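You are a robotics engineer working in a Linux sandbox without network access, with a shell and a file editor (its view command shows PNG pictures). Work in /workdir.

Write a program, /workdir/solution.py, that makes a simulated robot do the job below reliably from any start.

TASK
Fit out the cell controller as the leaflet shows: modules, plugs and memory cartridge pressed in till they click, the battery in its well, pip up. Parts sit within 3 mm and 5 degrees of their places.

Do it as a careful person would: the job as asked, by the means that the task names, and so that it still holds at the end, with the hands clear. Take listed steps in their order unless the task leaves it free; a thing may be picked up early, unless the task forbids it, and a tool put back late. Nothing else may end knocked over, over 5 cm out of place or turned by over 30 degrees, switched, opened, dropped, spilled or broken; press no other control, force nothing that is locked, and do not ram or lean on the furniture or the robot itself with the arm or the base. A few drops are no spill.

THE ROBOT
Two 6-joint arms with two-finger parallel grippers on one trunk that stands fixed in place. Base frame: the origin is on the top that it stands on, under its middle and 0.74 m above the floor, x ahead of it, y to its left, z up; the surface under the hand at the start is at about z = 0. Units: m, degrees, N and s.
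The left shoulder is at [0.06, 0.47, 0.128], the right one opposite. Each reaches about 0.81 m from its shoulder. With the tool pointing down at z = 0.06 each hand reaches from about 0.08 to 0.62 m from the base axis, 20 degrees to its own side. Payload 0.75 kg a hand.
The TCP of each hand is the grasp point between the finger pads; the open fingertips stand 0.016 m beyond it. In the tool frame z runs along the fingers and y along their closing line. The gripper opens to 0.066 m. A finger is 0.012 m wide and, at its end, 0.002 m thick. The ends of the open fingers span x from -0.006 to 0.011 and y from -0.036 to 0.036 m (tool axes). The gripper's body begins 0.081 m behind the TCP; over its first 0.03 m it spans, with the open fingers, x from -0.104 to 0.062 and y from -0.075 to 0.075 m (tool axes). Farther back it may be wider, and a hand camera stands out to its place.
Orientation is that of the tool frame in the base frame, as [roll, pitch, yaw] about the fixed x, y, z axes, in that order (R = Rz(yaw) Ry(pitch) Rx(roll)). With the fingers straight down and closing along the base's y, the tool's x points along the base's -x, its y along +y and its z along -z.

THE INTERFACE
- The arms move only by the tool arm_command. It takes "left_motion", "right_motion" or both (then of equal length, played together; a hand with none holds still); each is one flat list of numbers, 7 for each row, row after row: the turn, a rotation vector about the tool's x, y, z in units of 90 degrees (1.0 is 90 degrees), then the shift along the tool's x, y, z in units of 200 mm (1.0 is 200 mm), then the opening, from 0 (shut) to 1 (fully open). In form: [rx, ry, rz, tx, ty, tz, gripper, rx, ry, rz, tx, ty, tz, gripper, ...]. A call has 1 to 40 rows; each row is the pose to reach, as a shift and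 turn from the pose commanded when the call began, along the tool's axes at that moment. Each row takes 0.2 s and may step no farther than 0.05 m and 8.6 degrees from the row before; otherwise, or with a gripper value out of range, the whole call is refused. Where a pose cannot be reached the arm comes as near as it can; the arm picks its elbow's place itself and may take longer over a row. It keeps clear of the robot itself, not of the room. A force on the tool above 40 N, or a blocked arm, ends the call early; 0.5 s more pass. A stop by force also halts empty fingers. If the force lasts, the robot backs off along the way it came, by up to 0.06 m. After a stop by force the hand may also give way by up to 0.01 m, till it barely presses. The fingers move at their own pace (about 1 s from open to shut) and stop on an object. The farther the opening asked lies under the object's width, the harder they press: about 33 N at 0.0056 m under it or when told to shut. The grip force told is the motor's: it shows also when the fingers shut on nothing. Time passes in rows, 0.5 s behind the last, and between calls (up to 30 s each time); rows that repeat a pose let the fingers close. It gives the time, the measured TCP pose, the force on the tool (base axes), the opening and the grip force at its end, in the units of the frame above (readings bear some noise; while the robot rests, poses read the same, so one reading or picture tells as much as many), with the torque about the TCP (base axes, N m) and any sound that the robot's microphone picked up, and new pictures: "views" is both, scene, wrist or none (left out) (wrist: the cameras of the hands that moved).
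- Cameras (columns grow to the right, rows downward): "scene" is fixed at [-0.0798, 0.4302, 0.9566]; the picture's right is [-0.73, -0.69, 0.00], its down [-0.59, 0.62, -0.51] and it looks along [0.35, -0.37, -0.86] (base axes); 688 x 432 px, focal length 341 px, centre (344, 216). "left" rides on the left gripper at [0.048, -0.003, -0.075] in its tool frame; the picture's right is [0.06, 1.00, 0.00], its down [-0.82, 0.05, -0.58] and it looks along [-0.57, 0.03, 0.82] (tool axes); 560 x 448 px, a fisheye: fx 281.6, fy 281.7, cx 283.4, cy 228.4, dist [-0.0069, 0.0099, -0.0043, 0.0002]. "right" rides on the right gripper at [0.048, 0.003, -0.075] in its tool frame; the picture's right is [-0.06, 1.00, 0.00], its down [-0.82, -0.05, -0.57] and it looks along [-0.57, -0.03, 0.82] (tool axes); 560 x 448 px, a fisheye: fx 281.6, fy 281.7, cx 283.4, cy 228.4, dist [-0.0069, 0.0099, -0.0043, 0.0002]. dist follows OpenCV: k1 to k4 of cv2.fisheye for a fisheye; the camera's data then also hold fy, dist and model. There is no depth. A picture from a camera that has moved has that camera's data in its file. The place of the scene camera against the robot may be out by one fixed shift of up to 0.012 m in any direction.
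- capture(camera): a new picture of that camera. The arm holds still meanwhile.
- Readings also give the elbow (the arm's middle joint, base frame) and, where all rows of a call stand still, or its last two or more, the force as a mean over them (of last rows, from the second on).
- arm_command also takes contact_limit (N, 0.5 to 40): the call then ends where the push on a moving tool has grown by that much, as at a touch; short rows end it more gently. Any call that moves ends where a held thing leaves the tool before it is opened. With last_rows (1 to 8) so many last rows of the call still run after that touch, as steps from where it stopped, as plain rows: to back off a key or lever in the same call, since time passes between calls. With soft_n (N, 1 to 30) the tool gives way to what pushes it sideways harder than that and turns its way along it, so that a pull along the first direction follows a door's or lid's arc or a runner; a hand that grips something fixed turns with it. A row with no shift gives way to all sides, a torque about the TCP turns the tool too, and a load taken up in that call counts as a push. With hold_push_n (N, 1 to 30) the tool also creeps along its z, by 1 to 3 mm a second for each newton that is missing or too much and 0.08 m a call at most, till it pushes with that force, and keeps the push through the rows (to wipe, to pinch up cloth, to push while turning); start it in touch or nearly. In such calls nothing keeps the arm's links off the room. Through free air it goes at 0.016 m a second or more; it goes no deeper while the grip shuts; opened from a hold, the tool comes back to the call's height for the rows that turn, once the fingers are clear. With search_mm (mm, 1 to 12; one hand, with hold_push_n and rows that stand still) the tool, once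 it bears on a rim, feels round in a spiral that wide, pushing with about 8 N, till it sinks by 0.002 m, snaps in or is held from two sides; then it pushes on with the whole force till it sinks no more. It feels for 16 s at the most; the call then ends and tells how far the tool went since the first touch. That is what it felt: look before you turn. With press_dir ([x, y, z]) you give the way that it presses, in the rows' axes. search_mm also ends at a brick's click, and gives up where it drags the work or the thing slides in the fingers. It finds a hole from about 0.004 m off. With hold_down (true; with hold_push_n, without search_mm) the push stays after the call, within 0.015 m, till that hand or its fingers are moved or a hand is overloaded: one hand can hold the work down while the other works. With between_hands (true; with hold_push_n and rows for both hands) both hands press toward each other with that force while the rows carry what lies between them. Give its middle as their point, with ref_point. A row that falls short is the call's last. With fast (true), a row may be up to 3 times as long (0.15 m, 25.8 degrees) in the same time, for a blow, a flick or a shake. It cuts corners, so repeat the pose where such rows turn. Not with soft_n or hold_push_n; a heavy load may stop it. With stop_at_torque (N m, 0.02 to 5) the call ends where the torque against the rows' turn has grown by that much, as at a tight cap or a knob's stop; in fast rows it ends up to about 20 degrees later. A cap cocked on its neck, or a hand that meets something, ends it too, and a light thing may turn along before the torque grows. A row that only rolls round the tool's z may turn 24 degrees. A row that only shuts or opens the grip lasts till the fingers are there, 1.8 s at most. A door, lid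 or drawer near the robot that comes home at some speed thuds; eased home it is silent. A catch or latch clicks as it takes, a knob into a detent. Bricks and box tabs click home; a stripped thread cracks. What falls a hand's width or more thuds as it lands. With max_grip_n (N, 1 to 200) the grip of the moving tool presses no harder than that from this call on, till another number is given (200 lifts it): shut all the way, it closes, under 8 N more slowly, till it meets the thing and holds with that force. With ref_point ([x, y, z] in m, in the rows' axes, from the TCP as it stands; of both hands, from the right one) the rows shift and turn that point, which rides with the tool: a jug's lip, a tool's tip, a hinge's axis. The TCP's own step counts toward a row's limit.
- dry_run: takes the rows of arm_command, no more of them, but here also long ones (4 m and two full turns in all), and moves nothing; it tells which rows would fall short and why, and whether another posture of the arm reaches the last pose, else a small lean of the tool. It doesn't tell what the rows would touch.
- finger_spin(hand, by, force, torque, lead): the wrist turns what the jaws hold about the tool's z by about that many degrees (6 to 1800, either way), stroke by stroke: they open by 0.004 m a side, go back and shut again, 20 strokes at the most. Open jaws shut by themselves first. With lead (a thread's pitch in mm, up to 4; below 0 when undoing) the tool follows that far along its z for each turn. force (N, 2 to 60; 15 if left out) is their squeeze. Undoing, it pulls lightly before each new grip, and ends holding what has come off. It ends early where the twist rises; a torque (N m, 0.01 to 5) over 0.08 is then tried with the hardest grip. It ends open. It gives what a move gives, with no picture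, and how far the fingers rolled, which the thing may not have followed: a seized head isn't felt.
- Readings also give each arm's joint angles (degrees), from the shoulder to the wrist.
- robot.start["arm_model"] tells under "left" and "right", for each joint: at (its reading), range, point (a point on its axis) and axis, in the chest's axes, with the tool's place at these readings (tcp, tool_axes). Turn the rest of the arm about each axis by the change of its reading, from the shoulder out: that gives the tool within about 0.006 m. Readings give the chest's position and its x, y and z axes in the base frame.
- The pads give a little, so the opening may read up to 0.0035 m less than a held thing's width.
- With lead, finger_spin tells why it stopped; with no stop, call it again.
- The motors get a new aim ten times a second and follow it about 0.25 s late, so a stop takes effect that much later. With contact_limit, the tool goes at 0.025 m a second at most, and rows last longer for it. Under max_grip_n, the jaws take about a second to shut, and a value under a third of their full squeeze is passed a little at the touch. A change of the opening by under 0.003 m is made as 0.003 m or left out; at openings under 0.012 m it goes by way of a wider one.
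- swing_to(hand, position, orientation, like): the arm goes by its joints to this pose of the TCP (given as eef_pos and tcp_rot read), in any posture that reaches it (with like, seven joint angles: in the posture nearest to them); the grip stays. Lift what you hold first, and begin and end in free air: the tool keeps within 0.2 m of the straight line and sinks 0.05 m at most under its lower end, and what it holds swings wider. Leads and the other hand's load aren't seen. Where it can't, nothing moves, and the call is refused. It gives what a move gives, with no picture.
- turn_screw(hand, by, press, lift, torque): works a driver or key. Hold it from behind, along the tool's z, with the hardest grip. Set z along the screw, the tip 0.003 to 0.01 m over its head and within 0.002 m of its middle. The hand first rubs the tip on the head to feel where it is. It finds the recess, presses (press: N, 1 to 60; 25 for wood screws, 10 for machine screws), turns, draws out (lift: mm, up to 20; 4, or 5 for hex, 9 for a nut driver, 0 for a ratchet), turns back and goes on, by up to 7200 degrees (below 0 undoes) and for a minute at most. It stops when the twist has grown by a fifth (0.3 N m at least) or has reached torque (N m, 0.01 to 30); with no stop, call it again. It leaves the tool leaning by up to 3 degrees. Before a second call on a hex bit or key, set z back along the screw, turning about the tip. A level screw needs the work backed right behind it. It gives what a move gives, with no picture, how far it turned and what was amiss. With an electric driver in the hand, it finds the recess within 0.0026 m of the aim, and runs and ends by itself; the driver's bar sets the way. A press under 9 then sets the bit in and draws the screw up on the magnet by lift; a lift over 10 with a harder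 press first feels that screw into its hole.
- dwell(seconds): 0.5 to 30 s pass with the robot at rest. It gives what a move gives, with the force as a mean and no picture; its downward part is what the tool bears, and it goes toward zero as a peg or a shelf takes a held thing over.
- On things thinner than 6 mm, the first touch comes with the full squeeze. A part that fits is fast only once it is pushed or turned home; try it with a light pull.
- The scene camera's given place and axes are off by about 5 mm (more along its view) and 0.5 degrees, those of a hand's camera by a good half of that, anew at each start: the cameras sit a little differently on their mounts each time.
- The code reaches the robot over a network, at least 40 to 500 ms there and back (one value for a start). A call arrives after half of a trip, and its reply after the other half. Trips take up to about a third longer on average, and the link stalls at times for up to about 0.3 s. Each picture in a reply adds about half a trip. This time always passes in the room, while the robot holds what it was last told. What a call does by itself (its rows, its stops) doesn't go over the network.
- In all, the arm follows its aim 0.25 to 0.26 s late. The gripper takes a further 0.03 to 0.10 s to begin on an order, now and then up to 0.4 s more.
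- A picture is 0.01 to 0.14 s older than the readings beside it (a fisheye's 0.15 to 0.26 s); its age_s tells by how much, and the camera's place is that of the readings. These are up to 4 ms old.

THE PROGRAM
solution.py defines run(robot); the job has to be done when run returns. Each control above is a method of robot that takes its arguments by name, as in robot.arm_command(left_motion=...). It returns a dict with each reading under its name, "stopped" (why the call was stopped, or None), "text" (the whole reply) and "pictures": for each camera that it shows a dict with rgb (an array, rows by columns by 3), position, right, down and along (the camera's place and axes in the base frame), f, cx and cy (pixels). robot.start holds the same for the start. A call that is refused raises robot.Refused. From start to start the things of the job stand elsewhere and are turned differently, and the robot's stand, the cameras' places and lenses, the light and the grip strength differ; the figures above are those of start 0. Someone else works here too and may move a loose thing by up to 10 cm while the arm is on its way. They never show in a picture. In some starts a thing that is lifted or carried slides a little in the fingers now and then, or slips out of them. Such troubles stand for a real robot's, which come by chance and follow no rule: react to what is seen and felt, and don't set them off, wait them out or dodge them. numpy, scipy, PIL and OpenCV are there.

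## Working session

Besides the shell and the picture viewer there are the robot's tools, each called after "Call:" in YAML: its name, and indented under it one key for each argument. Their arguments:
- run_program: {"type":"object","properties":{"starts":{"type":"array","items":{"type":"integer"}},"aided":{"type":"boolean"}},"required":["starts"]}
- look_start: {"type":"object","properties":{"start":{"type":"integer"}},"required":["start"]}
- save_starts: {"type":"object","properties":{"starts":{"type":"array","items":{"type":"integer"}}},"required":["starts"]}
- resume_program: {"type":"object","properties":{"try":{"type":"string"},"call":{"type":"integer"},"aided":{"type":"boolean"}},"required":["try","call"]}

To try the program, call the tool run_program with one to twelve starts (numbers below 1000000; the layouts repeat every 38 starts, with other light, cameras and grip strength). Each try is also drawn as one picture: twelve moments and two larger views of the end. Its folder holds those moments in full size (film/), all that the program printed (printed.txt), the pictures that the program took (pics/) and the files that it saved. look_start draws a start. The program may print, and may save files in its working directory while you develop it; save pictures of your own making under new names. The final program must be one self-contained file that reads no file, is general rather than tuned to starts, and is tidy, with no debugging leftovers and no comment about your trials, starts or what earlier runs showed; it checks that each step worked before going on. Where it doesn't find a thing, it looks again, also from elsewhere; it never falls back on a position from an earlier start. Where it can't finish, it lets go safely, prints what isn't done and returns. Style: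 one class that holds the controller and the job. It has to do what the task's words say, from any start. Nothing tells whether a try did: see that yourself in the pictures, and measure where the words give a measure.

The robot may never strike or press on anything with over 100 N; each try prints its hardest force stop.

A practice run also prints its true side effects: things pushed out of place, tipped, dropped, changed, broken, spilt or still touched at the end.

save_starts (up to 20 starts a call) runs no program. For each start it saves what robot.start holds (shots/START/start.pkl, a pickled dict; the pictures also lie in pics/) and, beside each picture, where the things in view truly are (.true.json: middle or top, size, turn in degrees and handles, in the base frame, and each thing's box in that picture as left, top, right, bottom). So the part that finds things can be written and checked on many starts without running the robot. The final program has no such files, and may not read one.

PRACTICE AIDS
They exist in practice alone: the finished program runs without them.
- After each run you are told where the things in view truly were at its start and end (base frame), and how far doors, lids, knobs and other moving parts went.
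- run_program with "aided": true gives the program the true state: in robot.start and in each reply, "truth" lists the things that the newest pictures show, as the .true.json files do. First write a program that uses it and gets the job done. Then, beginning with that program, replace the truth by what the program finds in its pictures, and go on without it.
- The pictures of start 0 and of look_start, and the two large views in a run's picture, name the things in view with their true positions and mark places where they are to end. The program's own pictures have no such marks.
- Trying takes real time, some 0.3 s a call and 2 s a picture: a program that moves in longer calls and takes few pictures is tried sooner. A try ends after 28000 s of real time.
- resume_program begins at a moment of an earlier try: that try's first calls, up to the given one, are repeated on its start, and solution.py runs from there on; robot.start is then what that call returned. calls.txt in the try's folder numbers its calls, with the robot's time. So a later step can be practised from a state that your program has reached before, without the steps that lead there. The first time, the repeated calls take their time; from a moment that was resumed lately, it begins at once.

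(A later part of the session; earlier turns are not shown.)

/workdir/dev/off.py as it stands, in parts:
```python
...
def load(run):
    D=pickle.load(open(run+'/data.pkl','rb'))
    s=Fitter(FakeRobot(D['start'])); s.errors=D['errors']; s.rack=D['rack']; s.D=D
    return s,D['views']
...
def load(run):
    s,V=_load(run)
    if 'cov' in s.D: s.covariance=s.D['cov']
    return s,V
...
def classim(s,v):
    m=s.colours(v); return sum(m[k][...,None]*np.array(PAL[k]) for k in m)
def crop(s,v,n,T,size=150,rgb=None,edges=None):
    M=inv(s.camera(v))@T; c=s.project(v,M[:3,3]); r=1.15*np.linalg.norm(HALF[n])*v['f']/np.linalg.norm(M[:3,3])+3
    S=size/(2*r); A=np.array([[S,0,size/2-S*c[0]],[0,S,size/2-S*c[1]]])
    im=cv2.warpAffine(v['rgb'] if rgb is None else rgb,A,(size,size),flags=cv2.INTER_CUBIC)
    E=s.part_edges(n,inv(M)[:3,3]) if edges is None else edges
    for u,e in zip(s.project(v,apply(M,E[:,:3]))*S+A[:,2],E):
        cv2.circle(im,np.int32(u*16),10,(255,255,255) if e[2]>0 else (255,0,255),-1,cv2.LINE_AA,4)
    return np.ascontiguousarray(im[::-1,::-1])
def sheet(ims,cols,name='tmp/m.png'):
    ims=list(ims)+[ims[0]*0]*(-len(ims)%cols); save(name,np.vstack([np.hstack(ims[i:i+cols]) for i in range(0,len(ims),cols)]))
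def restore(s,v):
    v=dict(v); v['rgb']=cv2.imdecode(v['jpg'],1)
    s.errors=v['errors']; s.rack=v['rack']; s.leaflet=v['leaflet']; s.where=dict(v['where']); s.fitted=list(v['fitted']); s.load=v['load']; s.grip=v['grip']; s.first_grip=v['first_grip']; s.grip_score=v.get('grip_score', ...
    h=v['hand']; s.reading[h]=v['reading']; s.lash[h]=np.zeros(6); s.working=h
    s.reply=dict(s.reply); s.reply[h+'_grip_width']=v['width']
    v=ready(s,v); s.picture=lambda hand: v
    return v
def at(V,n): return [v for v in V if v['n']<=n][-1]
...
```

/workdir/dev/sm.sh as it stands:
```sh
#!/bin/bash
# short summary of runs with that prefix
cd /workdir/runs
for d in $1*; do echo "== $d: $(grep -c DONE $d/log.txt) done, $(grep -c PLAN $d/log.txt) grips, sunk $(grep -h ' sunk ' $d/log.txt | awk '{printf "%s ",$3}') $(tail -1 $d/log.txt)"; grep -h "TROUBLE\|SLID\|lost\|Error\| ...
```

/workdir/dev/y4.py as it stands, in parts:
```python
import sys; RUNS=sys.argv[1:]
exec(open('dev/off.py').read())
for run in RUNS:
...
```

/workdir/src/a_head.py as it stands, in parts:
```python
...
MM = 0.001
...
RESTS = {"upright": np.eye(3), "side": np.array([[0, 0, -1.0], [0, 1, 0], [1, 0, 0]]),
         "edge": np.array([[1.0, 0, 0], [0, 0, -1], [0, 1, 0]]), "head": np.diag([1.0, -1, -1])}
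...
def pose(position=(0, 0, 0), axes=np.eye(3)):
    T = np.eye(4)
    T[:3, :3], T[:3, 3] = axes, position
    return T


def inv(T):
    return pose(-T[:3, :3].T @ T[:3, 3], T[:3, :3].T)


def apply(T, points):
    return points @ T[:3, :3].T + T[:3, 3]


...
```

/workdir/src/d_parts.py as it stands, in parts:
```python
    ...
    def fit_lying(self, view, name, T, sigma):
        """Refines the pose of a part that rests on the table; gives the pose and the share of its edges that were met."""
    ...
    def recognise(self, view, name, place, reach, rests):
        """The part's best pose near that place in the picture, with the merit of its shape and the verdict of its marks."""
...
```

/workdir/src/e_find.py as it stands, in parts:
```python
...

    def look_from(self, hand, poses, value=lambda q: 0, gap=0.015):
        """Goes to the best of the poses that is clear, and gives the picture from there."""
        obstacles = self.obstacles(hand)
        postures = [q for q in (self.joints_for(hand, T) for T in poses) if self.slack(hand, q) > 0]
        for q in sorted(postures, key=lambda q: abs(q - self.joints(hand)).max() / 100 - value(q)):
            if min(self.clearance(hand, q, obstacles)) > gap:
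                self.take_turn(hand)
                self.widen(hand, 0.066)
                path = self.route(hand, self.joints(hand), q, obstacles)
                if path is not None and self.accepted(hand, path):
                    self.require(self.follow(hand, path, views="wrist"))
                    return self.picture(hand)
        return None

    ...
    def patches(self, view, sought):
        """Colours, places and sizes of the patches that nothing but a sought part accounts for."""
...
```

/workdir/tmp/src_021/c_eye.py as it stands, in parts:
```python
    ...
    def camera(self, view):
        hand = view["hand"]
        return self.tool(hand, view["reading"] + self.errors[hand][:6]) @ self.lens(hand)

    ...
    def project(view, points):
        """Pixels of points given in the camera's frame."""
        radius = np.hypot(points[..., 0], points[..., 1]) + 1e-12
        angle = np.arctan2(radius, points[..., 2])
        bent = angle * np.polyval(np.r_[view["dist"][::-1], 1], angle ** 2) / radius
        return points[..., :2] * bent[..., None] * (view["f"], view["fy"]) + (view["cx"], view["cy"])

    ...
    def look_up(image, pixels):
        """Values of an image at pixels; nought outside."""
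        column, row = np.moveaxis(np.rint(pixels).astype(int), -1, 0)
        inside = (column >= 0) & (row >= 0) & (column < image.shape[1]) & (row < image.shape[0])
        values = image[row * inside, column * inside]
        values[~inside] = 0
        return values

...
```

Call:
run_program:
  starts: [129,130,131,132,133,134,135,137,138,139,140,141]
  aided: true

```text
start 129: the program ran to its end; ended at 1308 s after 590 calls; force stops 0; side effects: none; picture: runs/025_start129/film.png
truly, at the start (base frame, m): backup battery middle [0.219, 0.321, 0.013], turned -116.0 degrees; power module middle [0.388, 0.367, 0.022], turned 161.0 degrees; processor module middle [0.178, 0.082, 0.022], turned -12.0 degrees; input module middle [0.44, 0.185, 0.013], turned -16.0 degrees; output module middle [0.306, -0.498, 0.013], turned -134.0 degrees; analogue module middle [0.364, -0.387, 0.013], turned -104.0 degrees; safety module middle [0.399, -0.205, 0.013], turned 32.0 degrees; blue terminal plug middle [0.172, -0.38, 0.007], turned -66.0 degrees; red terminal plug middle [0.163, -0.213, 0.007], turned -4.0 degrees; green terminal plug middle [0.271, -0.392, 0.007], turned -112.0 degrees; yellow terminal plug middle [0.445, -0.34, 0.007], turned -134.0 degrees; orange supply plug middle [0.333, 0.124, 0.007], turned 177.0 degrees; memory cartridge middle [0.417, 0.089, 0.006], turned 172.0 degrees; leaflet middle [0.616, -0.113, 0.133], turned -101.0 degrees
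truly, at the end (base frame, m): backup battery middle [0.288, -0.043, 0.075], turned 30.0 degrees; power module middle [0.295, 0.016, 0.041], turned -90.0 degrees; processor module middle [0.295, -0.033, 0.041], turned -90.0 degrees; input module middle [0.295, -0.073, 0.041], turned -90.0 degrees; output module middle [0.295, -0.104, 0.041], turned -90.0 degrees; analogue module middle [0.295, -0.135, 0.041], turned -90.0 degrees; safety module middle [0.295, -0.166, 0.041], turned -90.0 degrees; blue terminal plug middle [0.289, -0.073, 0.072], turned -89.0 degrees; red terminal plug middle [0.289, -0.104, 0.072], turned -89.0 degrees; green terminal plug middle [0.289, -0.135, 0.072], turned -89.0 degrees; yellow terminal plug middle [0.289, -0.166, 0.072], turned -89.0 degrees; orange supply plug middle [0.287, 0.016, 0.072], turned -90.0 degrees; memory cartridge middle [0.288, -0.023, 0.075], turned -89.0 degrees
All parts are fitted.

start 130: the program ran to its end; ended at 1601 s after 659 calls; force stops 0; side effects: none; picture: runs/025_start130/film.png
truly, at the start (base frame, m): backup battery middle [0.091, 0.058, 0.013], turned 157.0 degrees; power module middle [0.162, 0.211, 0.022], turned 164.0 degrees; processor module middle [0.293, 0.256, 0.022], turned -147.0 degrees; input module middle [0.409, 0.198, 0.013], turned -141.0 degrees; output module middle [0.107, -0.18, 0.013], turned 171.0 degrees; analogue module middle [0.331, -0.107, 0.013], turned -98.0 degrees; safety module middle [0.361, -0.236, 0.013], turned 89.0 degrees; blue terminal plug middle [0.29, -0.208, 0.007], turned -104.0 degrees; red terminal plug middle [0.171, -0.393, 0.007], turned -116.0 degrees; green terminal plug middle [0.249, -0.322, 0.007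], turned 166.0 degrees; yellow terminal plug middle [0.153, -0.104, 0.007], turned -180.0 degrees; orange supply plug middle [0.39, 0.019, 0.007], turned -102.0 degrees; memory cartridge middle [0.1, 0.282, 0.006], turned 105.0 degrees; leaflet middle [0.553, -0.022, 0.133], turned -91.0 degrees
truly, at the end (base frame, m): backup battery middle [0.238, 0.008, 0.075], turned 72.0 degrees; power module middle [0.245, 0.067, 0.041], turned -90.0 degrees; processor module middle [0.245, 0.017, 0.041], turned -90.0 degrees; input module middle [0.245, -0.023, 0.041], turned -90.0 degrees; output module middle [0.245, -0.054, 0.041], turned -90.0 degrees; analogue module middle [0.245, -0.085, 0.041], turned -90.0 degrees; safety module middle [0.245, -0.116, 0.041], turned -90.0 degrees; blue terminal plug middle [0.239, -0.023, 0.072], turned -90.0 degrees; red terminal plug middle [0.239, -0.054, 0.072], turned -90.0 degrees; green terminal plug middle [0.239, -0.085, 0.072], turned -90.0 degrees; yellow terminal plug middle [0.239, -0.116, 0.072], turned -90.0 degrees; orange supply plug middle [0.237, 0.066, 0.072], turned -90.0 degrees; memory cartridge middle [0.238, 0.027, 0.075], turned -90.0 degrees
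All parts are fitted.

start 131: the program ran to its end; ended at 1438 s after 601 calls; force stops 0; side effects: none; picture: runs/025_start131/film.png
truly, at the start (base frame, m): backup battery middle [0.16, 0.34, 0.013], turned -32.0 degrees; power module middle [0.342, 0.233, 0.022], turned 178.0 degrees; processor module middle [0.423, 0.315, 0.022], turned 179.0 degrees; input module middle [0.346, 0.473, 0.013], turned -88.0 degrees; output module middle [0.344, -0.348, 0.013], turned 163.0 degrees; analogue module middle [0.236, -0.297, 0.013], turned -36.0 degrees; safety module middle [0.113, -0.229, 0.013], turned -67.0 degrees; blue terminal plug middle [0.342, -0.455, 0.007], turned -140.0 degrees; red terminal plug middle [0.383, 0.045, 0.007], turned 51.0 degrees; green terminal plug middle [0.338, -0.027, 0.007], turned 31.0 degrees; yellow terminal plug middle [0.128, -0.136, 0.007], turned 61.0 degrees; orange supply plug middle [0.332, 0.333, 0.007], turned -53.0 degrees; memory cartridge middle [0.265, 0.281, 0.006], turned 35.0 degrees
truly, at the end (base frame, m): backup battery middle [0.238, 0.058, 0.075], turned -92.0 degrees; power module middle [0.245, 0.117, 0.041], turned -90.0 degrees; processor module middle [0.245, 0.068, 0.041], turned -90.0 degrees; input module middle [0.245, 0.027, 0.041], turned -90.0 degrees; output module middle [0.245, -0.004, 0.041], turned -90.0 degrees; analogue module middle [0.245, -0.035, 0.041], turned -90.0 degrees; safety module middle [0.245, -0.066, 0.041], turned -90.0 degrees; blue terminal plug middle [0.239, 0.027, 0.072], turned -90.0 degrees; red terminal plug middle [0.239, -0.004, 0.072], turned -90.0 degrees; green terminal plug middle [0.239, -0.035, 0.072], turned -90.0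 degrees; yellow terminal plug middle [0.239, -0.066, 0.072], turned -90.0 degrees; orange supply plug middle [0.237, 0.116, 0.072], turned -90.0 degrees; memory cartridge middle [0.238, 0.078, 0.075], turned -91.0 degrees
All parts are fitted.

start 132: the program ran to its end; ended at 1246 s after 563 calls; force stops 0; side effects: none; picture: runs/025_start132/film.png
truly, at the start (base frame, m): backup battery middle [0.179, -0.066, 0.013], turned -7.0 degrees; power module middle [0.382, 0.254, 0.022], turned 29.0 degrees; processor module middle [0.391, 0.11, 0.022], turned -135.0 degrees; input module middle [0.266, 0.277, 0.013], turned -158.0 degrees; output module middle [0.059, -0.276, 0.013], turned 73.0 degrees; analogue module middle [0.14, -0.157, 0.013], turned -172.0 degrees; safety module middle [0.384, -0.159, 0.013], turned -172.0 degrees; blue terminal plug middle [0.418, -0.24, 0.007], turned 96.0 degrees; red terminal plug middle [0.384, -0.291, 0.007], turned -115.0 degrees; green terminal plug middle [0.299, -0.311, 0.007], turned -114.0 degrees; yellow terminal plug middle [0.195, 0.122, 0.007], turned -8.0 degrees; orange supply plug middle [0.307, 0.349, 0.007], turned -25.0 degrees; memory cartridge middle [0.15, 0.35, 0.006], turned -153.0 degrees; leaflet middle [0.62, 0.036, 0.133], turned -101.0 degrees
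truly, at the end (base frame, m): backup battery middle [0.288, 0.058, 0.075], turned -7.0 degrees; power module middle [0.295, 0.117, 0.041], turned -90.0 degrees; processor module middle [0.295, 0.068, 0.041], turned -90.0 degrees; input module middle [0.295, 0.027, 0.041], turned -90.0 degrees; output module middle [0.295, -0.003, 0.041], turned -90.0 degrees; analogue module middle [0.295, -0.034, 0.041], turned -90.0 degrees; safety module middle [0.295, -0.065, 0.041], turned -90.0 degrees; blue terminal plug middle [0.289, 0.027, 0.072], turned -90.0 degrees; red terminal plug middle [0.289, -0.004, 0.072], turned -90.0 degrees; green terminal plug middle [0.289, -0.034, 0.072], turned -90.0 degrees; yellow terminal plug middle [0.289, -0.065, 0.072], turned -90.0 degrees; orange supply plug middle [0.287, 0.117, 0.072], turned -90.0 degrees; memory cartridge middle [0.288, 0.077, 0.075], turned -90.0 degrees
All parts are fitted.

start 133: the program ran to its end; ended at 1243 s after 594 calls; force stops 0; side effects: none; picture: runs/025_start133/film.png
truly, at the start (base frame, m): backup battery middle [0.319, 0.338, 0.013], turned -5.0 degrees; power module middle [0.404, 0.053, 0.022], turned 117.0 degrees; processor module middle [0.116, 0.217, 0.022], turned 160.0 degrees; input module middle [0.455, 0.378, 0.013], turned 11.0 degrees; output module middle [0.1, -0.068, 0.013], turned -87.0 degrees; analogue module middle [0.497, -0.326, 0.013], turned 153.0 degrees; safety module middle [0.374, -0.125, 0.013], turned 92.0 degrees; blue terminal plug middle [0.276, -0.249, 0.007], turned 113.0 degrees; red terminal plug middle [0.179, 0.045, 0.007], turned 122.0 degrees; green terminal plug middle [0.443, -0.086, 0.007], turned 145.0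 degrees; yellow terminal plug middle [0.177, -0.133, 0.007], turned -33.0 degrees; orange supply plug middle [0.403, 0.214, 0.007], turned 48.0 degrees; memory cartridge middle [0.204, 0.234, 0.006], turned -32.0 degrees; leaflet middle [0.603, 0.104, 0.133], turned -93.0 degrees
truly, at the end (base frame, m): backup battery middle [0.288, 0.057, 0.075], turned -7.0 degrees; power module middle [0.295, 0.117, 0.041], turned -91.0 degrees; processor module middle [0.295, 0.068, 0.041], turned -90.0 degrees; input module middle [0.295, 0.028, 0.041], turned -90.0 degrees; output module middle [0.295, -0.003, 0.041], turned -90.0 degrees; analogue module middle [0.295, -0.034, 0.041], turned -90.0 degrees; safety module middle [0.295, -0.065, 0.041], turned -90.0 degrees; blue terminal plug middle [0.289, 0.028, 0.072], turned -90.0 degrees; red terminal plug middle [0.289, -0.003, 0.072], turned -90.0 degrees; green terminal plug middle [0.289, -0.034, 0.072], turned -89.0 degrees; yellow terminal plug middle [0.289, -0.065, 0.072], turned -90.0 degrees; orange supply plug middle [0.287, 0.117, 0.072], turned -90.0 degrees; memory cartridge middle [0.288, 0.078, 0.075], turned -90.0 degrees
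All parts are fitted.

start 134: the program ran to its end; ended at 1751 s after 774 calls; force stops 0; side effects: none; picture: runs/025_start134/film.png
truly, at the start (base frame, m): backup battery middle [0.198, 0.065, 0.013], turned -21.0 degrees; power module middle [0.376, 0.19, 0.022], turned 164.0 degrees; processor module middle [0.43, -0.025, 0.022], turned 159.0 degrees; input module middle [0.206, 0.144, 0.013], turned 30.0 degrees; output module middle [0.558, -0.316, 0.013], turned 137.0 degrees; analogue module middle [0.379, -0.361, 0.013], turned 173.0 degrees; safety module middle [0.399, -0.159, 0.013], turned 13.0 degrees; blue terminal plug middle [0.164, -0.323, 0.007], turned 6.0 degrees; red terminal plug middle [0.212, -0.265, 0.007], turned 127.0 degrees; green terminal plug middle [0.175, -0.025, 0.007], turned -143.0 degrees; yellow terminal plug middle [0.456, -0.453, 0.007], turned 79.0 degrees; orange supply plug middle [0.223, 0.275, 0.007], turned -63.0 degrees; memory cartridge middle [0.288, 0.228, 0.006], turned -10.0 degrees; leaflet middle [0.605, -0.013, 0.133], turned -96.0 degrees
truly, at the end (base frame, m): backup battery middle [0.288, -0.042, 0.075], turned -54.0 degrees; power module middle [0.295, 0.017, 0.041], turned -90.0 degrees; processor module middle [0.295, -0.032, 0.041], turned -90.0 degrees; input module middle [0.295, -0.073, 0.041], turned -90.0 degrees; output module middle [0.295, -0.103, 0.041], turned -90.0 degrees; analogue module middle [0.295, -0.134, 0.041], turned -90.0 degrees; safety module middle [0.295, -0.165, 0.041], turned -90.0 degrees; blue terminal plug middle [0.289, -0.073, 0.072], turned -90.0 degrees; red terminal plug middle [0.289, -0.103, 0.072], turned -90.0 degrees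; green terminal plug middle [0.289, -0.135, 0.072], turned -90.0 degrees; yellow terminal plug middle [0.289, -0.166, 0.072], turned -90.0 degrees; orange supply plug middle [0.287, 0.017, 0.072], turned -90.0 degrees; memory cartridge middle [0.288, -0.022, 0.075], turned -90.0 degrees
All parts are fitted.

start 135: the program ran to its end; ended at 1509 s after 629 calls; force stops 0; side effects: none; picture: runs/025_start135/film.png
truly, at the start (base frame, m): backup battery middle [0.079, 0.045, 0.013], turned 137.0 degrees; power module middle [0.141, 0.207, 0.022], turned -81.0 degrees; processor module middle [0.072, 0.326, 0.022], turned -85.0 degrees; input module middle [0.282, 0.246, 0.013], turned -29.0 degrees; output module middle [0.286, -0.246, 0.013], turned -19.0 degrees; analogue module middle [0.438, -0.419, 0.013], turned -113.0 degrees; safety module middle [0.366, 0.006, 0.013], turned 63.0 degrees; blue terminal plug middle [0.348, -0.111, 0.007], turned 44.0 degrees; red terminal plug middle [0.148, 0.008, 0.007], turned 13.0 degrees; green terminal plug middle [0.183, -0.243, 0.007], turned -12.0 degrees; yellow terminal plug middle [0.154, -0.301, 0.007], turned 62.0 degrees; orange supply plug middle [0.394, 0.09, 0.007], turned 138.0 degrees; memory cartridge middle [0.156, 0.351, 0.006], turned 98.0 degrees; leaflet middle [0.568, 0.022, 0.133], turned -80.0 degrees
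truly, at the end (base frame, m): backup battery middle [0.238, 0.008, 0.075], turned 64.0 degrees; power module middle [0.245, 0.066, 0.041], turned -90.0 degrees; processor module middle [0.245, 0.018, 0.041], turned -90.0 degrees; input module middle [0.245, -0.023, 0.041], turned -90.0 degrees; output module middle [0.245, -0.054, 0.041], turned -90.0 degrees; analogue module middle [0.245, -0.085, 0.041], turned -90.0 degrees; safety module middle [0.245, -0.116, 0.041], turned -90.0 degrees; blue terminal plug middle [0.239, -0.023, 0.072], turned -90.0 degrees; red terminal plug middle [0.239, -0.054, 0.072], turned -90.0 degrees; green terminal plug middle [0.239, -0.085, 0.072], turned -90.0 degrees; yellow terminal plug middle [0.239, -0.116, 0.072], turned -90.0 degrees; orange supply plug middle [0.237, 0.067, 0.072], turned -90.0 degrees; memory cartridge middle [0.238, 0.028, 0.075], turned -90.0 degrees
All parts are fitted.

start 137: the program ran to its end; ended at 1293 s after 602 calls; force stops 1, the hardest at 42 N; side effects: none; picture: runs/025_start137/film.png
truly, at the start (base frame, m): backup battery middle [0.266, 0.309, 0.013], turned 78.0 degrees; power module middle [0.445, 0.142, 0.022], turned 48.0 degrees; processor module middle [0.435, 0.305, 0.022], turned -9.0 degrees; input module middle [0.342, 0.251, 0.013], turned -102.0 degrees; output module middle [0.41, -0.121, 0.013], turned 82.0 degrees; analogue module middle [0.47, -0.29, 0.013], turned -11.0 degrees; safety module middle [0.408, 0.02, 0.013], turned 106.0 degrees; blue terminal plug middle [0.362, -0.051, 0.007], turned -31.0 degrees; red terminal plug middle [0.181, -0.35, 0.007], turned -162.0 degrees; green terminal plug middle [0.194, -0.18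, 0.007], turned -78.0 degrees; yellow terminal plug middle [0.398, -0.201, 0.007], turned 140.0 degrees; orange supply plug middle [0.196, 0.142, 0.007], turned 166.0 degrees; memory cartridge middle [0.123, 0.146, 0.006], turned 36.0 degrees; leaflet middle [0.61, 0.118, 0.133], turned -89.0 degrees
truly, at the end (base frame, m): backup battery middle [0.288, 0.057, 0.075], turned 78.0 degrees; power module middle [0.295, 0.117, 0.041], turned -90.0 degrees; processor module middle [0.295, 0.068, 0.041], turned -90.0 degrees; input module middle [0.295, 0.028, 0.041], turned -90.0 degrees; output module middle [0.295, -0.003, 0.041], turned -90.0 degrees; analogue module middle [0.295, -0.034, 0.041], turned -90.0 degrees; safety module middle [0.295, -0.065, 0.041], turned -90.0 degrees; blue terminal plug middle [0.289, 0.027, 0.073], turned -90.0 degrees; red terminal plug middle [0.289, -0.003, 0.072], turned -90.0 degrees; green terminal plug middle [0.289, -0.035, 0.072], turned -90.0 degrees; yellow terminal plug middle [0.289, -0.065, 0.072], turned -90.0 degrees; orange supply plug middle [0.287, 0.117, 0.072], turned -90.0 degrees; memory cartridge middle [0.288, 0.078, 0.075], turned -89.0 degrees
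All parts are fitted.

start 138: the program ran to its end; ended at 1532 s after 634 calls; force stops 0; side effects: none; picture: runs/025_start138/film.png
truly, at the start (base frame, m): backup battery middle [0.352, 0.371, 0.013], turned -69.0 degrees; power module middle [0.212, 0.548, 0.022], turned 47.0 degrees; processor module middle [0.354, 0.481, 0.022], turned 174.0 degrees; input module middle [0.143, 0.336, 0.013], turned 12.0 degrees; output module middle [0.3, -0.02, 0.013], turned 100.0 degrees; analogue module middle [0.02, -0.108, 0.013], turned 47.0 degrees; safety module middle [0.329, -0.128, 0.013], turned 49.0 degrees; blue terminal plug middle [0.066, -0.267, 0.007], turned -8.0 degrees; red terminal plug middle [0.331, 0.057, 0.007], turned 63.0 degrees; green terminal plug middle [0.144, -0.143, 0.007], turned 42.0 degrees; yellow terminal plug middle [0.134, -0.275, 0.007], turned 37.0 degrees; orange supply plug middle [0.288, 0.258, 0.007], turned 65.0 degrees; leaflet middle [0.484, 0.181, 0.133], turned -92.0 degrees
truly, at the end (base frame, m): backup battery middle [0.188, 0.107, 0.075], turned -9.0 degrees; power module middle [0.195, 0.166, 0.041], turned -90.0 degrees; processor module middle [0.195, 0.117, 0.041], turned -91.0 degrees; input module middle [0.195, 0.078, 0.041], turned -90.0 degrees; output module middle [0.195, 0.047, 0.041], turned -90.0 degrees; analogue module middle [0.195, 0.016, 0.041], turned -90.0 degrees; safety module middle [0.195, -0.016, 0.041], turned -90.0 degrees; blue terminal plug middle [0.189, 0.078, 0.072], turned -90.0 degrees; red terminal plug middle [0.189, 0.047, 0.072], turned -90.0 degrees; green terminal plug middle [0.189, 0.015, 0.072], turned -90.0 degrees; yellow terminal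 plug middle [0.189, -0.016, 0.072], turned -90.0 degrees; orange supply plug middle [0.187, 0.166, 0.072], turned -90.0 degrees; memory cartridge middle [0.188, 0.128, 0.075], turned -90.0 degrees; leaflet middle [0.484, 0.181, 0.133], turned -92.0 degrees
All parts are fitted.

start 139: the program ran to its end; ended at 1510 s after 658 calls; force stops 0; side effects: none; picture: runs/025_start139/film.png
truly, at the start (base frame, m): backup battery middle [0.388, 0.098, 0.013], turned -77.0 degrees; power module middle [0.236, 0.186, 0.022], turned -13.0 degrees; processor module middle [0.328, 0.115, 0.022], turned -167.0 degrees; input module middle [0.411, 0.202, 0.013], turned 34.0 degrees; output module middle [0.205, -0.358, 0.013], turned -129.0 degrees; analogue module middle [0.326, -0.374, 0.013], turned -4.0 degrees; safety module middle [0.191, -0.265, 0.013], turned -48.0 degrees; blue terminal plug middle [0.431, 0.02, 0.007], turned -43.0 degrees; red terminal plug middle [0.327, -0.31, 0.007], turned 176.0 degrees; green terminal plug middle [0.437, -0.178, 0.007], turned -14.0 degrees; yellow terminal plug middle [0.437, -0.475, 0.007], turned -4.0 degrees; orange supply plug middle [0.393, -0.036, 0.007], turned -65.0 degrees; memory cartridge middle [0.496, 0.296, 0.006], turned 92.0 degrees; leaflet middle [0.593, -0.016, 0.133], turned -92.0 degrees
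truly, at the end (base frame, m): backup battery middle [0.288, -0.042, 0.075], turned 62.0 degrees; power module middle [0.295, 0.017, 0.041], turned -90.0 degrees; processor module middle [0.295, -0.033, 0.041], turned -90.0 degrees; input module middle [0.295, -0.073, 0.041], turned -90.0 degrees; output module middle [0.295, -0.104, 0.041], turned -90.0 degrees; analogue module middle [0.295, -0.135, 0.041], turned -90.0 degrees; safety module middle [0.295, -0.165, 0.041], turned -90.0 degrees; blue terminal plug middle [0.289, -0.073, 0.072], turned -90.0 degrees; red terminal plug middle [0.289, -0.104, 0.072], turned -90.0 degrees; green terminal plug middle [0.289, -0.135, 0.072], turned -90.0 degrees; yellow terminal plug middle [0.289, -0.166, 0.072], turned -90.0 degrees; orange supply plug middle [0.287, 0.017, 0.072], turned -90.0 degrees; memory cartridge middle [0.288, -0.022, 0.075], turned -90.0 degrees
All parts are fitted.

start 140: the program ran to its end; ended at 1259 s after 580 calls; force stops 0; side effects: none; picture: runs/025_start140/film.png
truly, at the start (base frame, m): backup battery middle [0.4, 0.418, 0.013], turned 100.0 degrees; power module middle [0.325, 0.478, 0.022], turned -123.0 degrees; processor module middle [0.439, 0.269, 0.022], turned 16.0 degrees; input module middle [0.201, 0.359, 0.013], turned 10.0 degrees; output module middle [0.443, -0.403, 0.013], turned 86.0 degrees; analogue module middle [0.278, -0.248, 0.013], turned -12.0 degrees; safety module middle [0.132, -0.324, 0.013], turned -72.0 degrees; blue terminal plug middle [0.234, -0.341, 0.007], turned 147.0 degrees; red terminal plug middle [0.431, -0.323, 0.007], turned 97.0 degrees; green terminal plug middle [0.331, -0.398, 0.007], turned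 109.0 degrees; yellow terminal plug middle [0.384, -0.147, 0.007], turned 21.0 degrees; orange supply plug middle [0.34, 0.252, 0.007], turned -18.0 degrees; memory cartridge middle [0.39, -0.067, 0.006], turned 180.0 degrees; leaflet middle [0.62, -0.004, 0.133], turned -83.0 degrees
truly, at the end (base frame, m): backup battery middle [0.288, 0.058, 0.075], turned 108.0 degrees; power module middle [0.295, 0.116, 0.041], turned -90.0 degrees; processor module middle [0.295, 0.067, 0.041], turned -90.0 degrees; input module middle [0.295, 0.027, 0.041], turned -90.0 degrees; output module middle [0.295, -0.003, 0.041], turned -90.0 degrees; analogue module middle [0.295, -0.035, 0.041], turned -90.0 degrees; safety module middle [0.295, -0.066, 0.041], turned -90.0 degrees; blue terminal plug middle [0.289, 0.027, 0.072], turned -90.0 degrees; red terminal plug middle [0.289, -0.004, 0.072], turned -89.0 degrees; green terminal plug middle [0.289, -0.035, 0.072], turned -89.0 degrees; yellow terminal plug middle [0.289, -0.066, 0.072], turned -90.0 degrees; orange supply plug middle [0.287, 0.116, 0.072], turned -90.0 degrees; memory cartridge middle [0.288, 0.077, 0.075], turned -90.0 degrees
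All parts are fitted.

start 141: the program ran to its end; ended at 1373 s after 611 calls; force stops 0; side effects: none; picture: runs/025_start141/film.png
truly, at the start (base frame, m): backup battery middle [0.25, 0.165, 0.013], turned 47.0 degrees; power module middle [0.395, -0.201, 0.022], turned -177.0 degrees; processor module middle [0.121, 0.207, 0.022], turned -40.0 degrees; input module middle [0.456, 0.062, 0.013], turned 14.0 degrees; output module middle [0.261, -0.347, 0.013], turned 129.0 degrees; analogue module middle [0.511, -0.42, 0.013], turned -155.0 degrees; safety module middle [0.457, -0.065, 0.013], turned 111.0 degrees; blue terminal plug middle [0.331, -0.507, 0.007], turned -37.0 degrees; red terminal plug middle [0.326, -0.449, 0.007], turned -45.0 degrees; green terminal plug middle [0.159, -0.261, 0.007], turned 57.0 degrees; yellow terminal plug middle [0.509, -0.316, 0.007], turned 64.0 degrees; orange supply plug middle [0.411, -0.129, 0.007], turned 168.0 degrees; memory cartridge middle [0.467, 0.239, 0.006], turned 60.0 degrees; leaflet middle [0.618, -0.034, 0.133], turned -92.0 degrees
truly, at the end (base frame, m): backup battery middle [0.288, -0.042, 0.075], turned -165.0 degrees; power module middle [0.295, 0.017, 0.041], turned -90.0 degrees; processor module middle [0.295, -0.032, 0.041], turned -90.0 degrees; input module middle [0.295, -0.072, 0.041], turned -90.0 degrees; output module middle [0.295, -0.103, 0.041], turned -90.0 degrees; analogue module middle [0.295, -0.134, 0.041], turned -90.0 degrees; safety module middle [0.295, -0.165, 0.041], turned -90.0 degrees; blue terminal plug middle [0.289, -0.072, 0.072], turned -90.0 degrees; red terminal plug middle [0.289, -0.103, 0.072], turned -90.0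 degrees; green terminal plug middle [0.289, -0.135, 0.072], turned -90.0 degrees; yellow terminal plug middle [0.289, -0.165, 0.072], turned -90.0 degrees; orange supply plug middle [0.287, 0.017, 0.072], turned -90.0 degrees; memory cartridge middle [0.288, -0.022, 0.075], turned -90.0 degrees
All parts are fitted.
```

```bash
cd /workdir; dev/sm.sh 025 110 14
```

```text
== 025_start129: 13 done, 31 grips, sunk 3.5 3.5 2.5 2.1 1.8 2.9 1.1 3.9 2.1 2.8 2.9 2.5  590 END t=1308 cpu=80
== 025_start130: 13 done, 37 grips, sunk 2.1 1.2 2.7 2.3 3.1 2.6 2.5 2.0 2.0 1.3 1.7 2.8  659 END t=1601 cpu=93
107 TROUBLE processor module it does not lie as it did
112 TROUBLE processor module it does not lie as it did
117 TROUBLE processor module it does not lie as it did
117 lost blue terminal plug [ 0.288 -0.207  0.007]
117 lost red terminal plug [ 0.17  -0.393  0.007]
117 lost analogue module [ 0.327 -0.107  0.013]
117 lost orange supply plug [0.386 0.02  0.007]
117 lost backup battery [0.087 0.057 0.013]
117 lost output module [ 0.104 -0.18   0.013]
117 lost memory cartridge [0.097 0.28  0.006]
117 lost safety module [ 0.358 -0.234  0.013]
117 lost yellow terminal plug [ 0.15  -0.104  0.007]
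117 lost green terminal plug [ 0.247 -0.321  0.007]
117 lost input module [0.403 0.197 0.013]
== 025_start131: 13 done, 29 grips, sunk 3.9 2.9 2.9 3.6 3.1 3.2 2.8 2.0 3.3 1.9 1.4 2.3  601 END t=1438 cpu=79
277 lost backup battery [0.16  0.343 0.013]
277 TROUBLE backup battery something has been moved
== 025_start132: 13 done, 28 grips, sunk 2.7 3.1 2.5 3.1 1.6 3.4 3.0 3.2 2.0 1.6 1.9 1.9  563 END t=1246 cpu=74
== 025_start133: 13 done, 30 grips, sunk 1.9 3.7 3.1 1.9 1.9 3.7 2.5 3.0 2.3 2.2 2.0 3.2  594 END t=1243 cpu=82
== 025_start134: 13 done, 32 grips, sunk 1.0 1.5 1.7 2.2 2.6 2.9 1.9 1.9 2.2 1.6 1.7 2.8  774 END t=1750 cpu=152
70    !! arm_command stopped in row 7 (left hand): the held thing left the tool; the commanded pose is now the
70 TROUBLE power module stopped in row 7 (left hand): the held thing left the tool; the commanded pose is now 
71 lost power module [0.297 0.017 0.084]
151 TROUBLE power module not found: processor module, safety module
151 lost yellow terminal plug [ 0.453 -0.452  0.007]
151 lost input module [0.204 0.146 0.013]
151 lost output module [ 0.554 -0.315  0.013]
151 lost power module [ 0.426 -0.002  0.029]
151 lost red terminal plug [ 0.211 -0.263  0.007]
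151 lost orange supply plug [0.221 0.275 0.007]
151 lost blue terminal plug [ 0.163 -0.322  0.007]
151 lost green terminal plug [ 0.175 -0.027  0.007]
151 lost memory cartridge [0.286 0.229 0.006]
151 lost backup battery [0.199 0.064 0.013]
== 025_start135: 13 done, 34 grips, sunk 2.5 1.9 2.2 1.5 2.5 2.9 2.5 1.4 3.1 2.3 2.5 1.8  629 END t=1509 cpu=114
446 lost blue terminal plug [ 0.348 -0.116  0.007]
446 TROUBLE blue terminal plug something has been moved
== 025_start137: 13 done, 30 grips, sunk 3.1 2.2 2.7 1.6 1.8 1.6 3.0 2.0 1.1 3.1 2.6 1.7  602 END t=1293 cpu=82
71    !! arm_command stopped in row 28 (left hand): the held thing left the tool; the commanded pose is now th
71 TROUBLE power module stopped in row 28 (left hand): the held thing left the tool; the commanded pose is now
72 lost power module [0.158 0.216 0.071]
81 TROUBLE power module it faces the other way
123 grip 0.44 0.27 SLID [ 2.4 -0.   9.8] err [2.6 0.2 0.1] tilt 1/1
196 grip 0.32 0.02 SLID [ 2.3  0.2 10.7] err [ 0.9 -4.3  1.7] tilt 11/1
271 grip 0.31 0.06 SLID [4.9 0.2 8.6] err [ 2.9 -2.5  1.8] tilt 11/2
477    !! arm_command stops so far: 1, the hardest at 42 N | stopped in row 2 (left hand): the force on the to
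== 025_start138: 13 done, 32 grips, sunk 2.7 2.6 3.1 2.7 2.0 2.3 2.9 3.1 2.5 2.6 1.2 2.0  634 END t=1532 cpu=84
== 025_start139: 13 done, 35 grips, sunk 2.1 2.2 2.1 2.2 2.7 2.4 2.9 4.2 2.2 3.0 2.3 2.2  658 END t=1510 cpu=104
60 lost power module [0.235 0.185 0.022]
60 TROUBLE power module something has been moved
== 025_start140: 13 done, 30 grips, sunk 3.0 2.1 3.3 2.3 1.9 3.3 2.1 0.8 2.7 2.5 1.7 2.8  580 END t=1259 cpu=80
189 TROUBLE output module it does not lie as it did
191 lost output module [ 0.441 -0.402  0.013]
== 025_start141: 13 done, 33 grips, sunk 2.7 2.7 2.9 3.0 3.1 2.9 1.8 3.2 2.3 2.6 3.0 2.5  611 END t=1373 cpu=98
119 TROUBLE processor module there is no clear way
217 grip 0.47 0.17 SLID [ 0.5 -0.1 10.3] err [4.8 0.9 0.3] tilt 2/2
571 lost yellow terminal plug [ 0.515 -0.311  0.007]
571 TROUBLE yellow terminal plug something has been moved
```

```bash
cd /workdir && awk '$1>=104 && $1<=117' runs/025_start130/log.txt | grep -v lost | cut -c1-120; echo; awk '$1>=66 && $1<=260' runs/025_start134/log.txt | grep -v "lost\|spot" | awk '!/survey/ || (++n%6==1)' | cut -c1-150 | head -40; echo; awk '$1>=466 && $1<=486' runs/025_start137/log.txt | cut -c1-130; for r in 024_start76 024_start85; do grep -B12 "DONE blue" runs/$r/log.txt | grep "push\|sits\|DONE" | tail -5| cut -c1-100; done
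```

```text
106 PLAN processor module left tilt 0 [0.275 0.175] [0.241 0.017 0.041] 1 True
107 hover 0.60 0.43 processor module err [ -5.9 -14.2   0. ] tilt 0/0 
107 TROUBLE processor module it does not lie as it did
109 inspect 1.50 2.9 processor module err [-3.5 -1.6  0. ] tilt 0/0 
111 PLAN processor module left tilt 0 [0.275 0.175] [0.241 0.017 0.041] 1 True
112 hover 0.61 0.41 processor module err [ -4.8 -13.4   0. ] tilt 0/0 
112 TROUBLE processor module it does not lie as it did
114 inspect 1.41 2.6 processor module err [-3.7 -2.  -0. ] tilt 0/0 
116 PLAN processor module left tilt 0 [0.275 0.175] [0.241 0.017 0.041] 1 True
117 hover 0.59 0.42 processor module err [ -5.5 -13.8  -0. ] tilt 0/0 
117 TROUBLE processor module it does not lie as it did

66 down [ 0.78  1.08 -0.28 -0.07  0.18 -0.05]
67 shut 0.0516 0.052
67 closed 0.77 [-0.57  0.18 -1.05]
68 grip 0.87 0.00 [ 0.8  0.2 17.9] err [-1.1  0.3 -1. ] tilt 0/1
69 grip 0.83 0.00 [ 0.8  0.2 17.9] err [-1.3  0.  -0.3] tilt 0/0
69 seat 0.71 [-0.3   0.28 -0.4   0.08  0.08 -0.  ]
69 miss [-0.27  1.06 49.78] [-0.18  1.93  6.31  0.34 -8.39 -0.48]
70    !! arm_command stopped in row 7 (left hand): the held thing left the tool; the commanded pose is now the measured one
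70 TROUBLE power module stopped in row 7 (left hand): the held thing left the tool; the commanded pose is now the measured one
75 survey 0 doubt ['power module'] missing ['power module']
88 survey 6 doubt ['power module'] missing ['power module']
101 survey 12 doubt ['power module'] missing ['power module']
114 survey 18 doubt ['power module'] missing ['power module']
127 survey 24 doubt ['power module', 'processor module', 'input module', 'safety module', 'backup battery', 'memory cartridge', 'blue terminal plug', 
140 survey 30 doubt ['processor module', 'input module', 'safety module', 'memory cartridge', 'green terminal plug'] missing ['processor module', 'inp
151 TROUBLE power module not found: processor module, safety module
153 survey 0 doubt ['power module', 'processor module', 'output module', 'analogue module', 'safety module', 'backup battery', 'blue terminal plug', '
167 survey 6 doubt ['power module'] missing ['power module']
180 survey 12 doubt ['power module'] missing ['power module']
193 survey 18 doubt ['power module'] missing ['power module']
201 inspect 0.00 0.0 power module  
203 inspect 0.00 0.0 power module  
205 inspect 0.00 0.0 power module  
207 inspect 0.00 0.0 power module  
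209 inspect 0.86 10.1 power module err [ 70.  -26.1  -0. ] tilt 90/90 
211 inspect 0.96 3.8 power module err [ 74.9 -34.1  -4. ] tilt 90/90 
214 inspect 0.89 10.3 power module err [ 68.6 -15.   -0. ] tilt 90/90 
214 TROUBLE power module it cannot be made out
218 inspect 1.34 10.0 power module err [-1.  -1.4  0. ] tilt 90/90 
220 PLAN power module right tilt 35 [0.193 0.003] [0.326 0.135 0.029] 1 False
221 hover 0.69 0.75 power module err [ 0.  -0.9  0. ] tilt 90/90 
222 down [ 1.26 -1.03 -0.11 -0.09 -0.07 -0.01]
223 shut 0.0434 0.044
223 closed 0.84 [ 0.634  0.362 -0.532]
224 grip 0.85 0.00 [1.9 0.4 7.4] err [-0.6 -0.6 -0.5] tilt 90/90
225 grip 0.41 0.28 SLID [ 4.4  0.4 10. ] err [-1.7  0.4 -0.5] tilt 1/1
226 set 5.5474 [-4.3   1.89 -5.75 -0.38  0.24 -0.55] lag 1.3
227 set 2.5474 [-3.8   2.35 -3.97 -0.39 -0.15 -0.64] lag 2.8
228 set 0.0 [-4.8   3.15 -3.65 -0.6  -0.59 -0.81] lag 6.0
234 inspect 1.13 6.1 power module err [ 3.1 -1.3 -0. ] tilt 0/0 

466 push 3 4.7 [2.5, -4.8, 14.3] False
467 push 6 4.7 [2.4, -3.7, 15.0] False
468 push 10 4.6 [-1.3, 0.5, 13.5] False
469 push 14 4.6 [0.2, 0.0, 14.2] False
470 push 18 4.6 [-0.8, 1.4, 15.5] False
471 push 22 3.7 [1.7, -2.7, 21.3] False
472 push 26 3.4 [0.4, -2.2, 24.1] False
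473 push 30 2.4 [-4.8, 9.8, 23.1] False
474 push 34 0.5 [-6.9, 12.9, 25.0] False
475 push 38 0.4 [0.2, -0.3, 36.7] False
476    !! arm_command heard: snap
476 push 42 0.4 [-6.2, 11.3, 34.4] True
477    !! arm_command stops so far: 1, the hardest at 42 N | stopped in row 2 (left hand): the force on the tool passed its limit 
481 seat 0.77 [-0.24  0.23 -0.81 -0.14  0.04  0.13]
481 sits 0.81 [-0.45  -0.056 -0.531] match 0.25
481 DONE blue terminal plug err [ 1.   0.  -0.8] tilt 0/1 t=1054
484 inspect 1.56 1.3 red terminal plug err [-0.7  0.2  0. ] tilt 90/90 
486 PLAN red terminal plug right tilt 35 [ 0.18 -0.35] [ 0.267 -0.166  0.01 ] 1 False
562 push 22 3.4 [-3.9, 8.2, 17.7] False
563 push 26 2.8 [-2.0, 4.9, 22.0] False
564 push 30 0.7 [1.0, -1.7, 24.8] True
568 sits 0.73 [-0.432  0.057 -0.998] match 0.24
568 DONE blue terminal plug err [ 0.8  3.1 -0.8] tilt 0/1 t=1198
454 push 18 3.5 [-4.2, 7.9, 14.2] False
455 push 22 2.9 [-4.1, 10.8, 16.3] False
456 push 26 0.2 [-1.0, 2.0, 22.6] True
460 sits 0.77 [-0.45   0.149 -0.689] match 0.23
460 DONE blue terminal plug err [ 3.2  2.9 -0.8] tilt 0/1 t=1115
```

```bash
cd /workdir && cat > dev/y5.py <<'EOF'
exec(open('dev/off.py').read())
ims=[]
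s,V=load('runs/025_start134'); name='power module'
P=np.array(at(V,218)['truth'][name]['centre'])
for v0 in V:
    if v0['tag']=='look_from' and 72<v0['n']<118:
        v=restore(s,v0); loc=apply(inv(s.camera(v)),P)
        if not s.look_up(v['open'],s.project(v,loc[None]))[0] or np.linalg.norm(loc)>0.4: continue
        s.where.pop(name,None)
        pt=[(np.round((p-P)[:2]/MM),round(z/0.051,2)) for t,p,z in s.patches(v,[name]) if t=='grey' and np.linalg.norm((p-P)[:2])<0.06]
        r=s.recognise(v,name,P,0.02,tuple(RESTS))
        print(v0['n'],round(np.linalg.norm(loc),2),pt,np.round(r[1:],2), v0['truth'][name]['centre'])
        if len(ims)<8:
            ims+=[crop(s,v,name,pose(P),190,rgb=np.uint8(x),edges=np.zeros((0,12))) for x in (v['rgb'],classim(s,v))]
s,V=load('runs/025_start130'); name='processor module'
v=restore(s,at(V,112)); T=s.where[name]; print(s.fit_lying(v,name,T,2.5)[1])
ims+=[crop(s,v,name,T,190,rgb=np.uint8(x)) for x in (v['rgb'],classim(s,v))]
sheet(ims,5)
EOF
export OMP_NUM_THREADS=1 OPENBLAS_NUM_THREADS=1; python3 dev/y5.py
```

```text
75 0.27 [] [0 0] [0.285, 0.015, 0.051]Traceback (most recent call last):
  File "/workdir/dev/y5.py", line 14, in <module>
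    ims+=[crop(s,v,name,pose(P),190,rgb=np.uint8(x),edges=np.zeros((0,12))) for x in (v['rgb'],classim(s,v))]
                                                                                               ~~~~~~~^^^^^
  File "<string>", line 30, in classim
  File "<string>", line 30, in <genexpr>
KeyError: 'dim'
```

View /workdir/tmp/m.png

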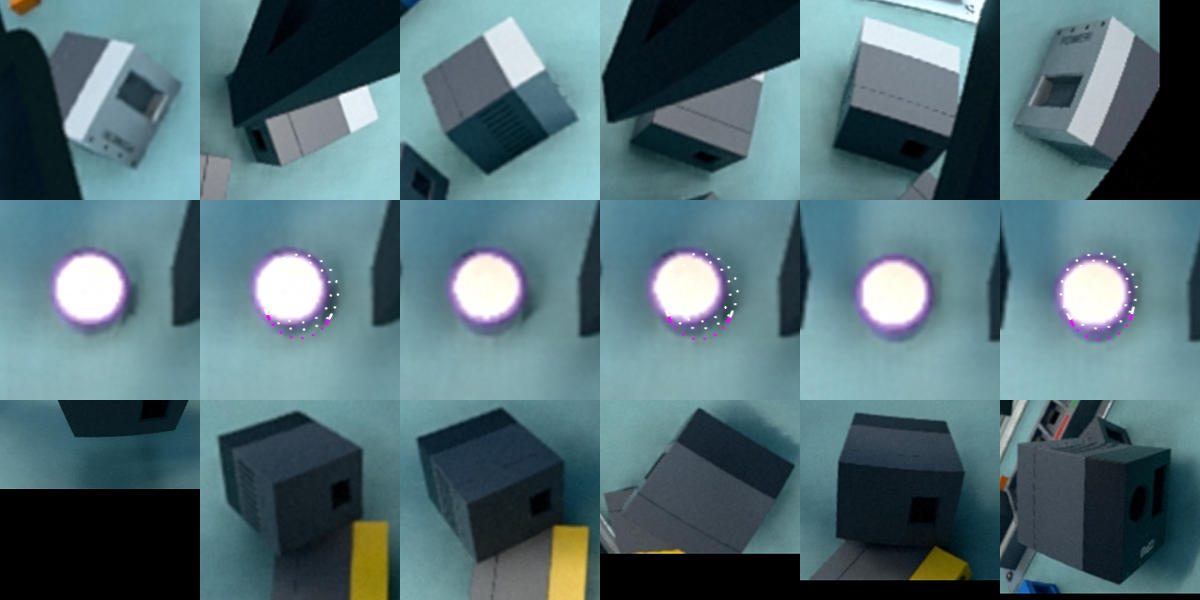

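```bash
cd /workdir && sed -i "s/for k in m)/for k in m if k in PAL)/" dev/off.py && cat > dev/y5.py <<'EOF'
exec(open('dev/off.py').read())
ims=[]
s,V=load('runs/025_start134'); name='power module'; last=None
for v0 in V:
    t=v0['truth'].get(name)
    if t and 60<v0['n']<225 and (t['centre'],t['tilt'])!=last: last=(t['centre'],t['tilt']); print(v0['n'],last,{k:t[k] for k in t if 'turn' in k or 'yaw' in k})
for v0 in V:
    if v0['tag']=='look_from' and 72<v0['n']<218:
        P=np.array(v0['truth'][name]['centre'])
        v=restore(s,v0); loc=apply(inv(s.camera(v)),P)
        if not s.look_up(v['open'],s.project(v,loc[None]))[0] or np.linalg.norm(loc)>0.3: continue
        ims.append(crop(s,v,name,pose(P),150,edges=np.zeros((0,12)))); cv2.putText(ims[-1],str(v0['n']),(3,12),0,.45,(255,255,0))
ims=ims[:3]+ims[-3:]
s,V=load('runs/025_start130'); name='processor module'
v=restore(s,at(V,112)); T=s.where[name]; print(s.fit_lying(v,name,T,2.5)[1])
ims+=[crop(s,v,name,T,150,rgb=np.uint8(x)) for x in (v['rgb'],classim(s,v))]
sheet(ims,8)
EOF
export OMP_NUM_THREADS=1 OPENBLAS_NUM_THREADS=1; python3 dev/y5.py
```

```text
65 ([0.366, 0.135, 0.029], 0) {'yaw': 89.0}
67 ([0.367, 0.135, 0.029], 0) {'yaw': 90.0}
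68 ([0.365, 0.134, 0.068], 1) {'yaw': 90.0}
69 ([0.295, 0.018, 0.106], 0) {'yaw': -90.0}
75 ([0.285, 0.015, 0.051], 0) {'yaw': -60.0}
203 ([0.285, 0.016, 0.051], 0) {'yaw': -59.0}
205 ([0.281, 0.024, 0.051], 0) {'yaw': -51.0}
207 ([0.28, 0.027, 0.051], 0) {'yaw': -50.0}
209 ([0.194, 0.004, 0.026], 90) {'yaw': -64.0}
224 ([0.194, 0.003, 0.064], 90) {'yaw': -64.0}
0.720571758043387
```

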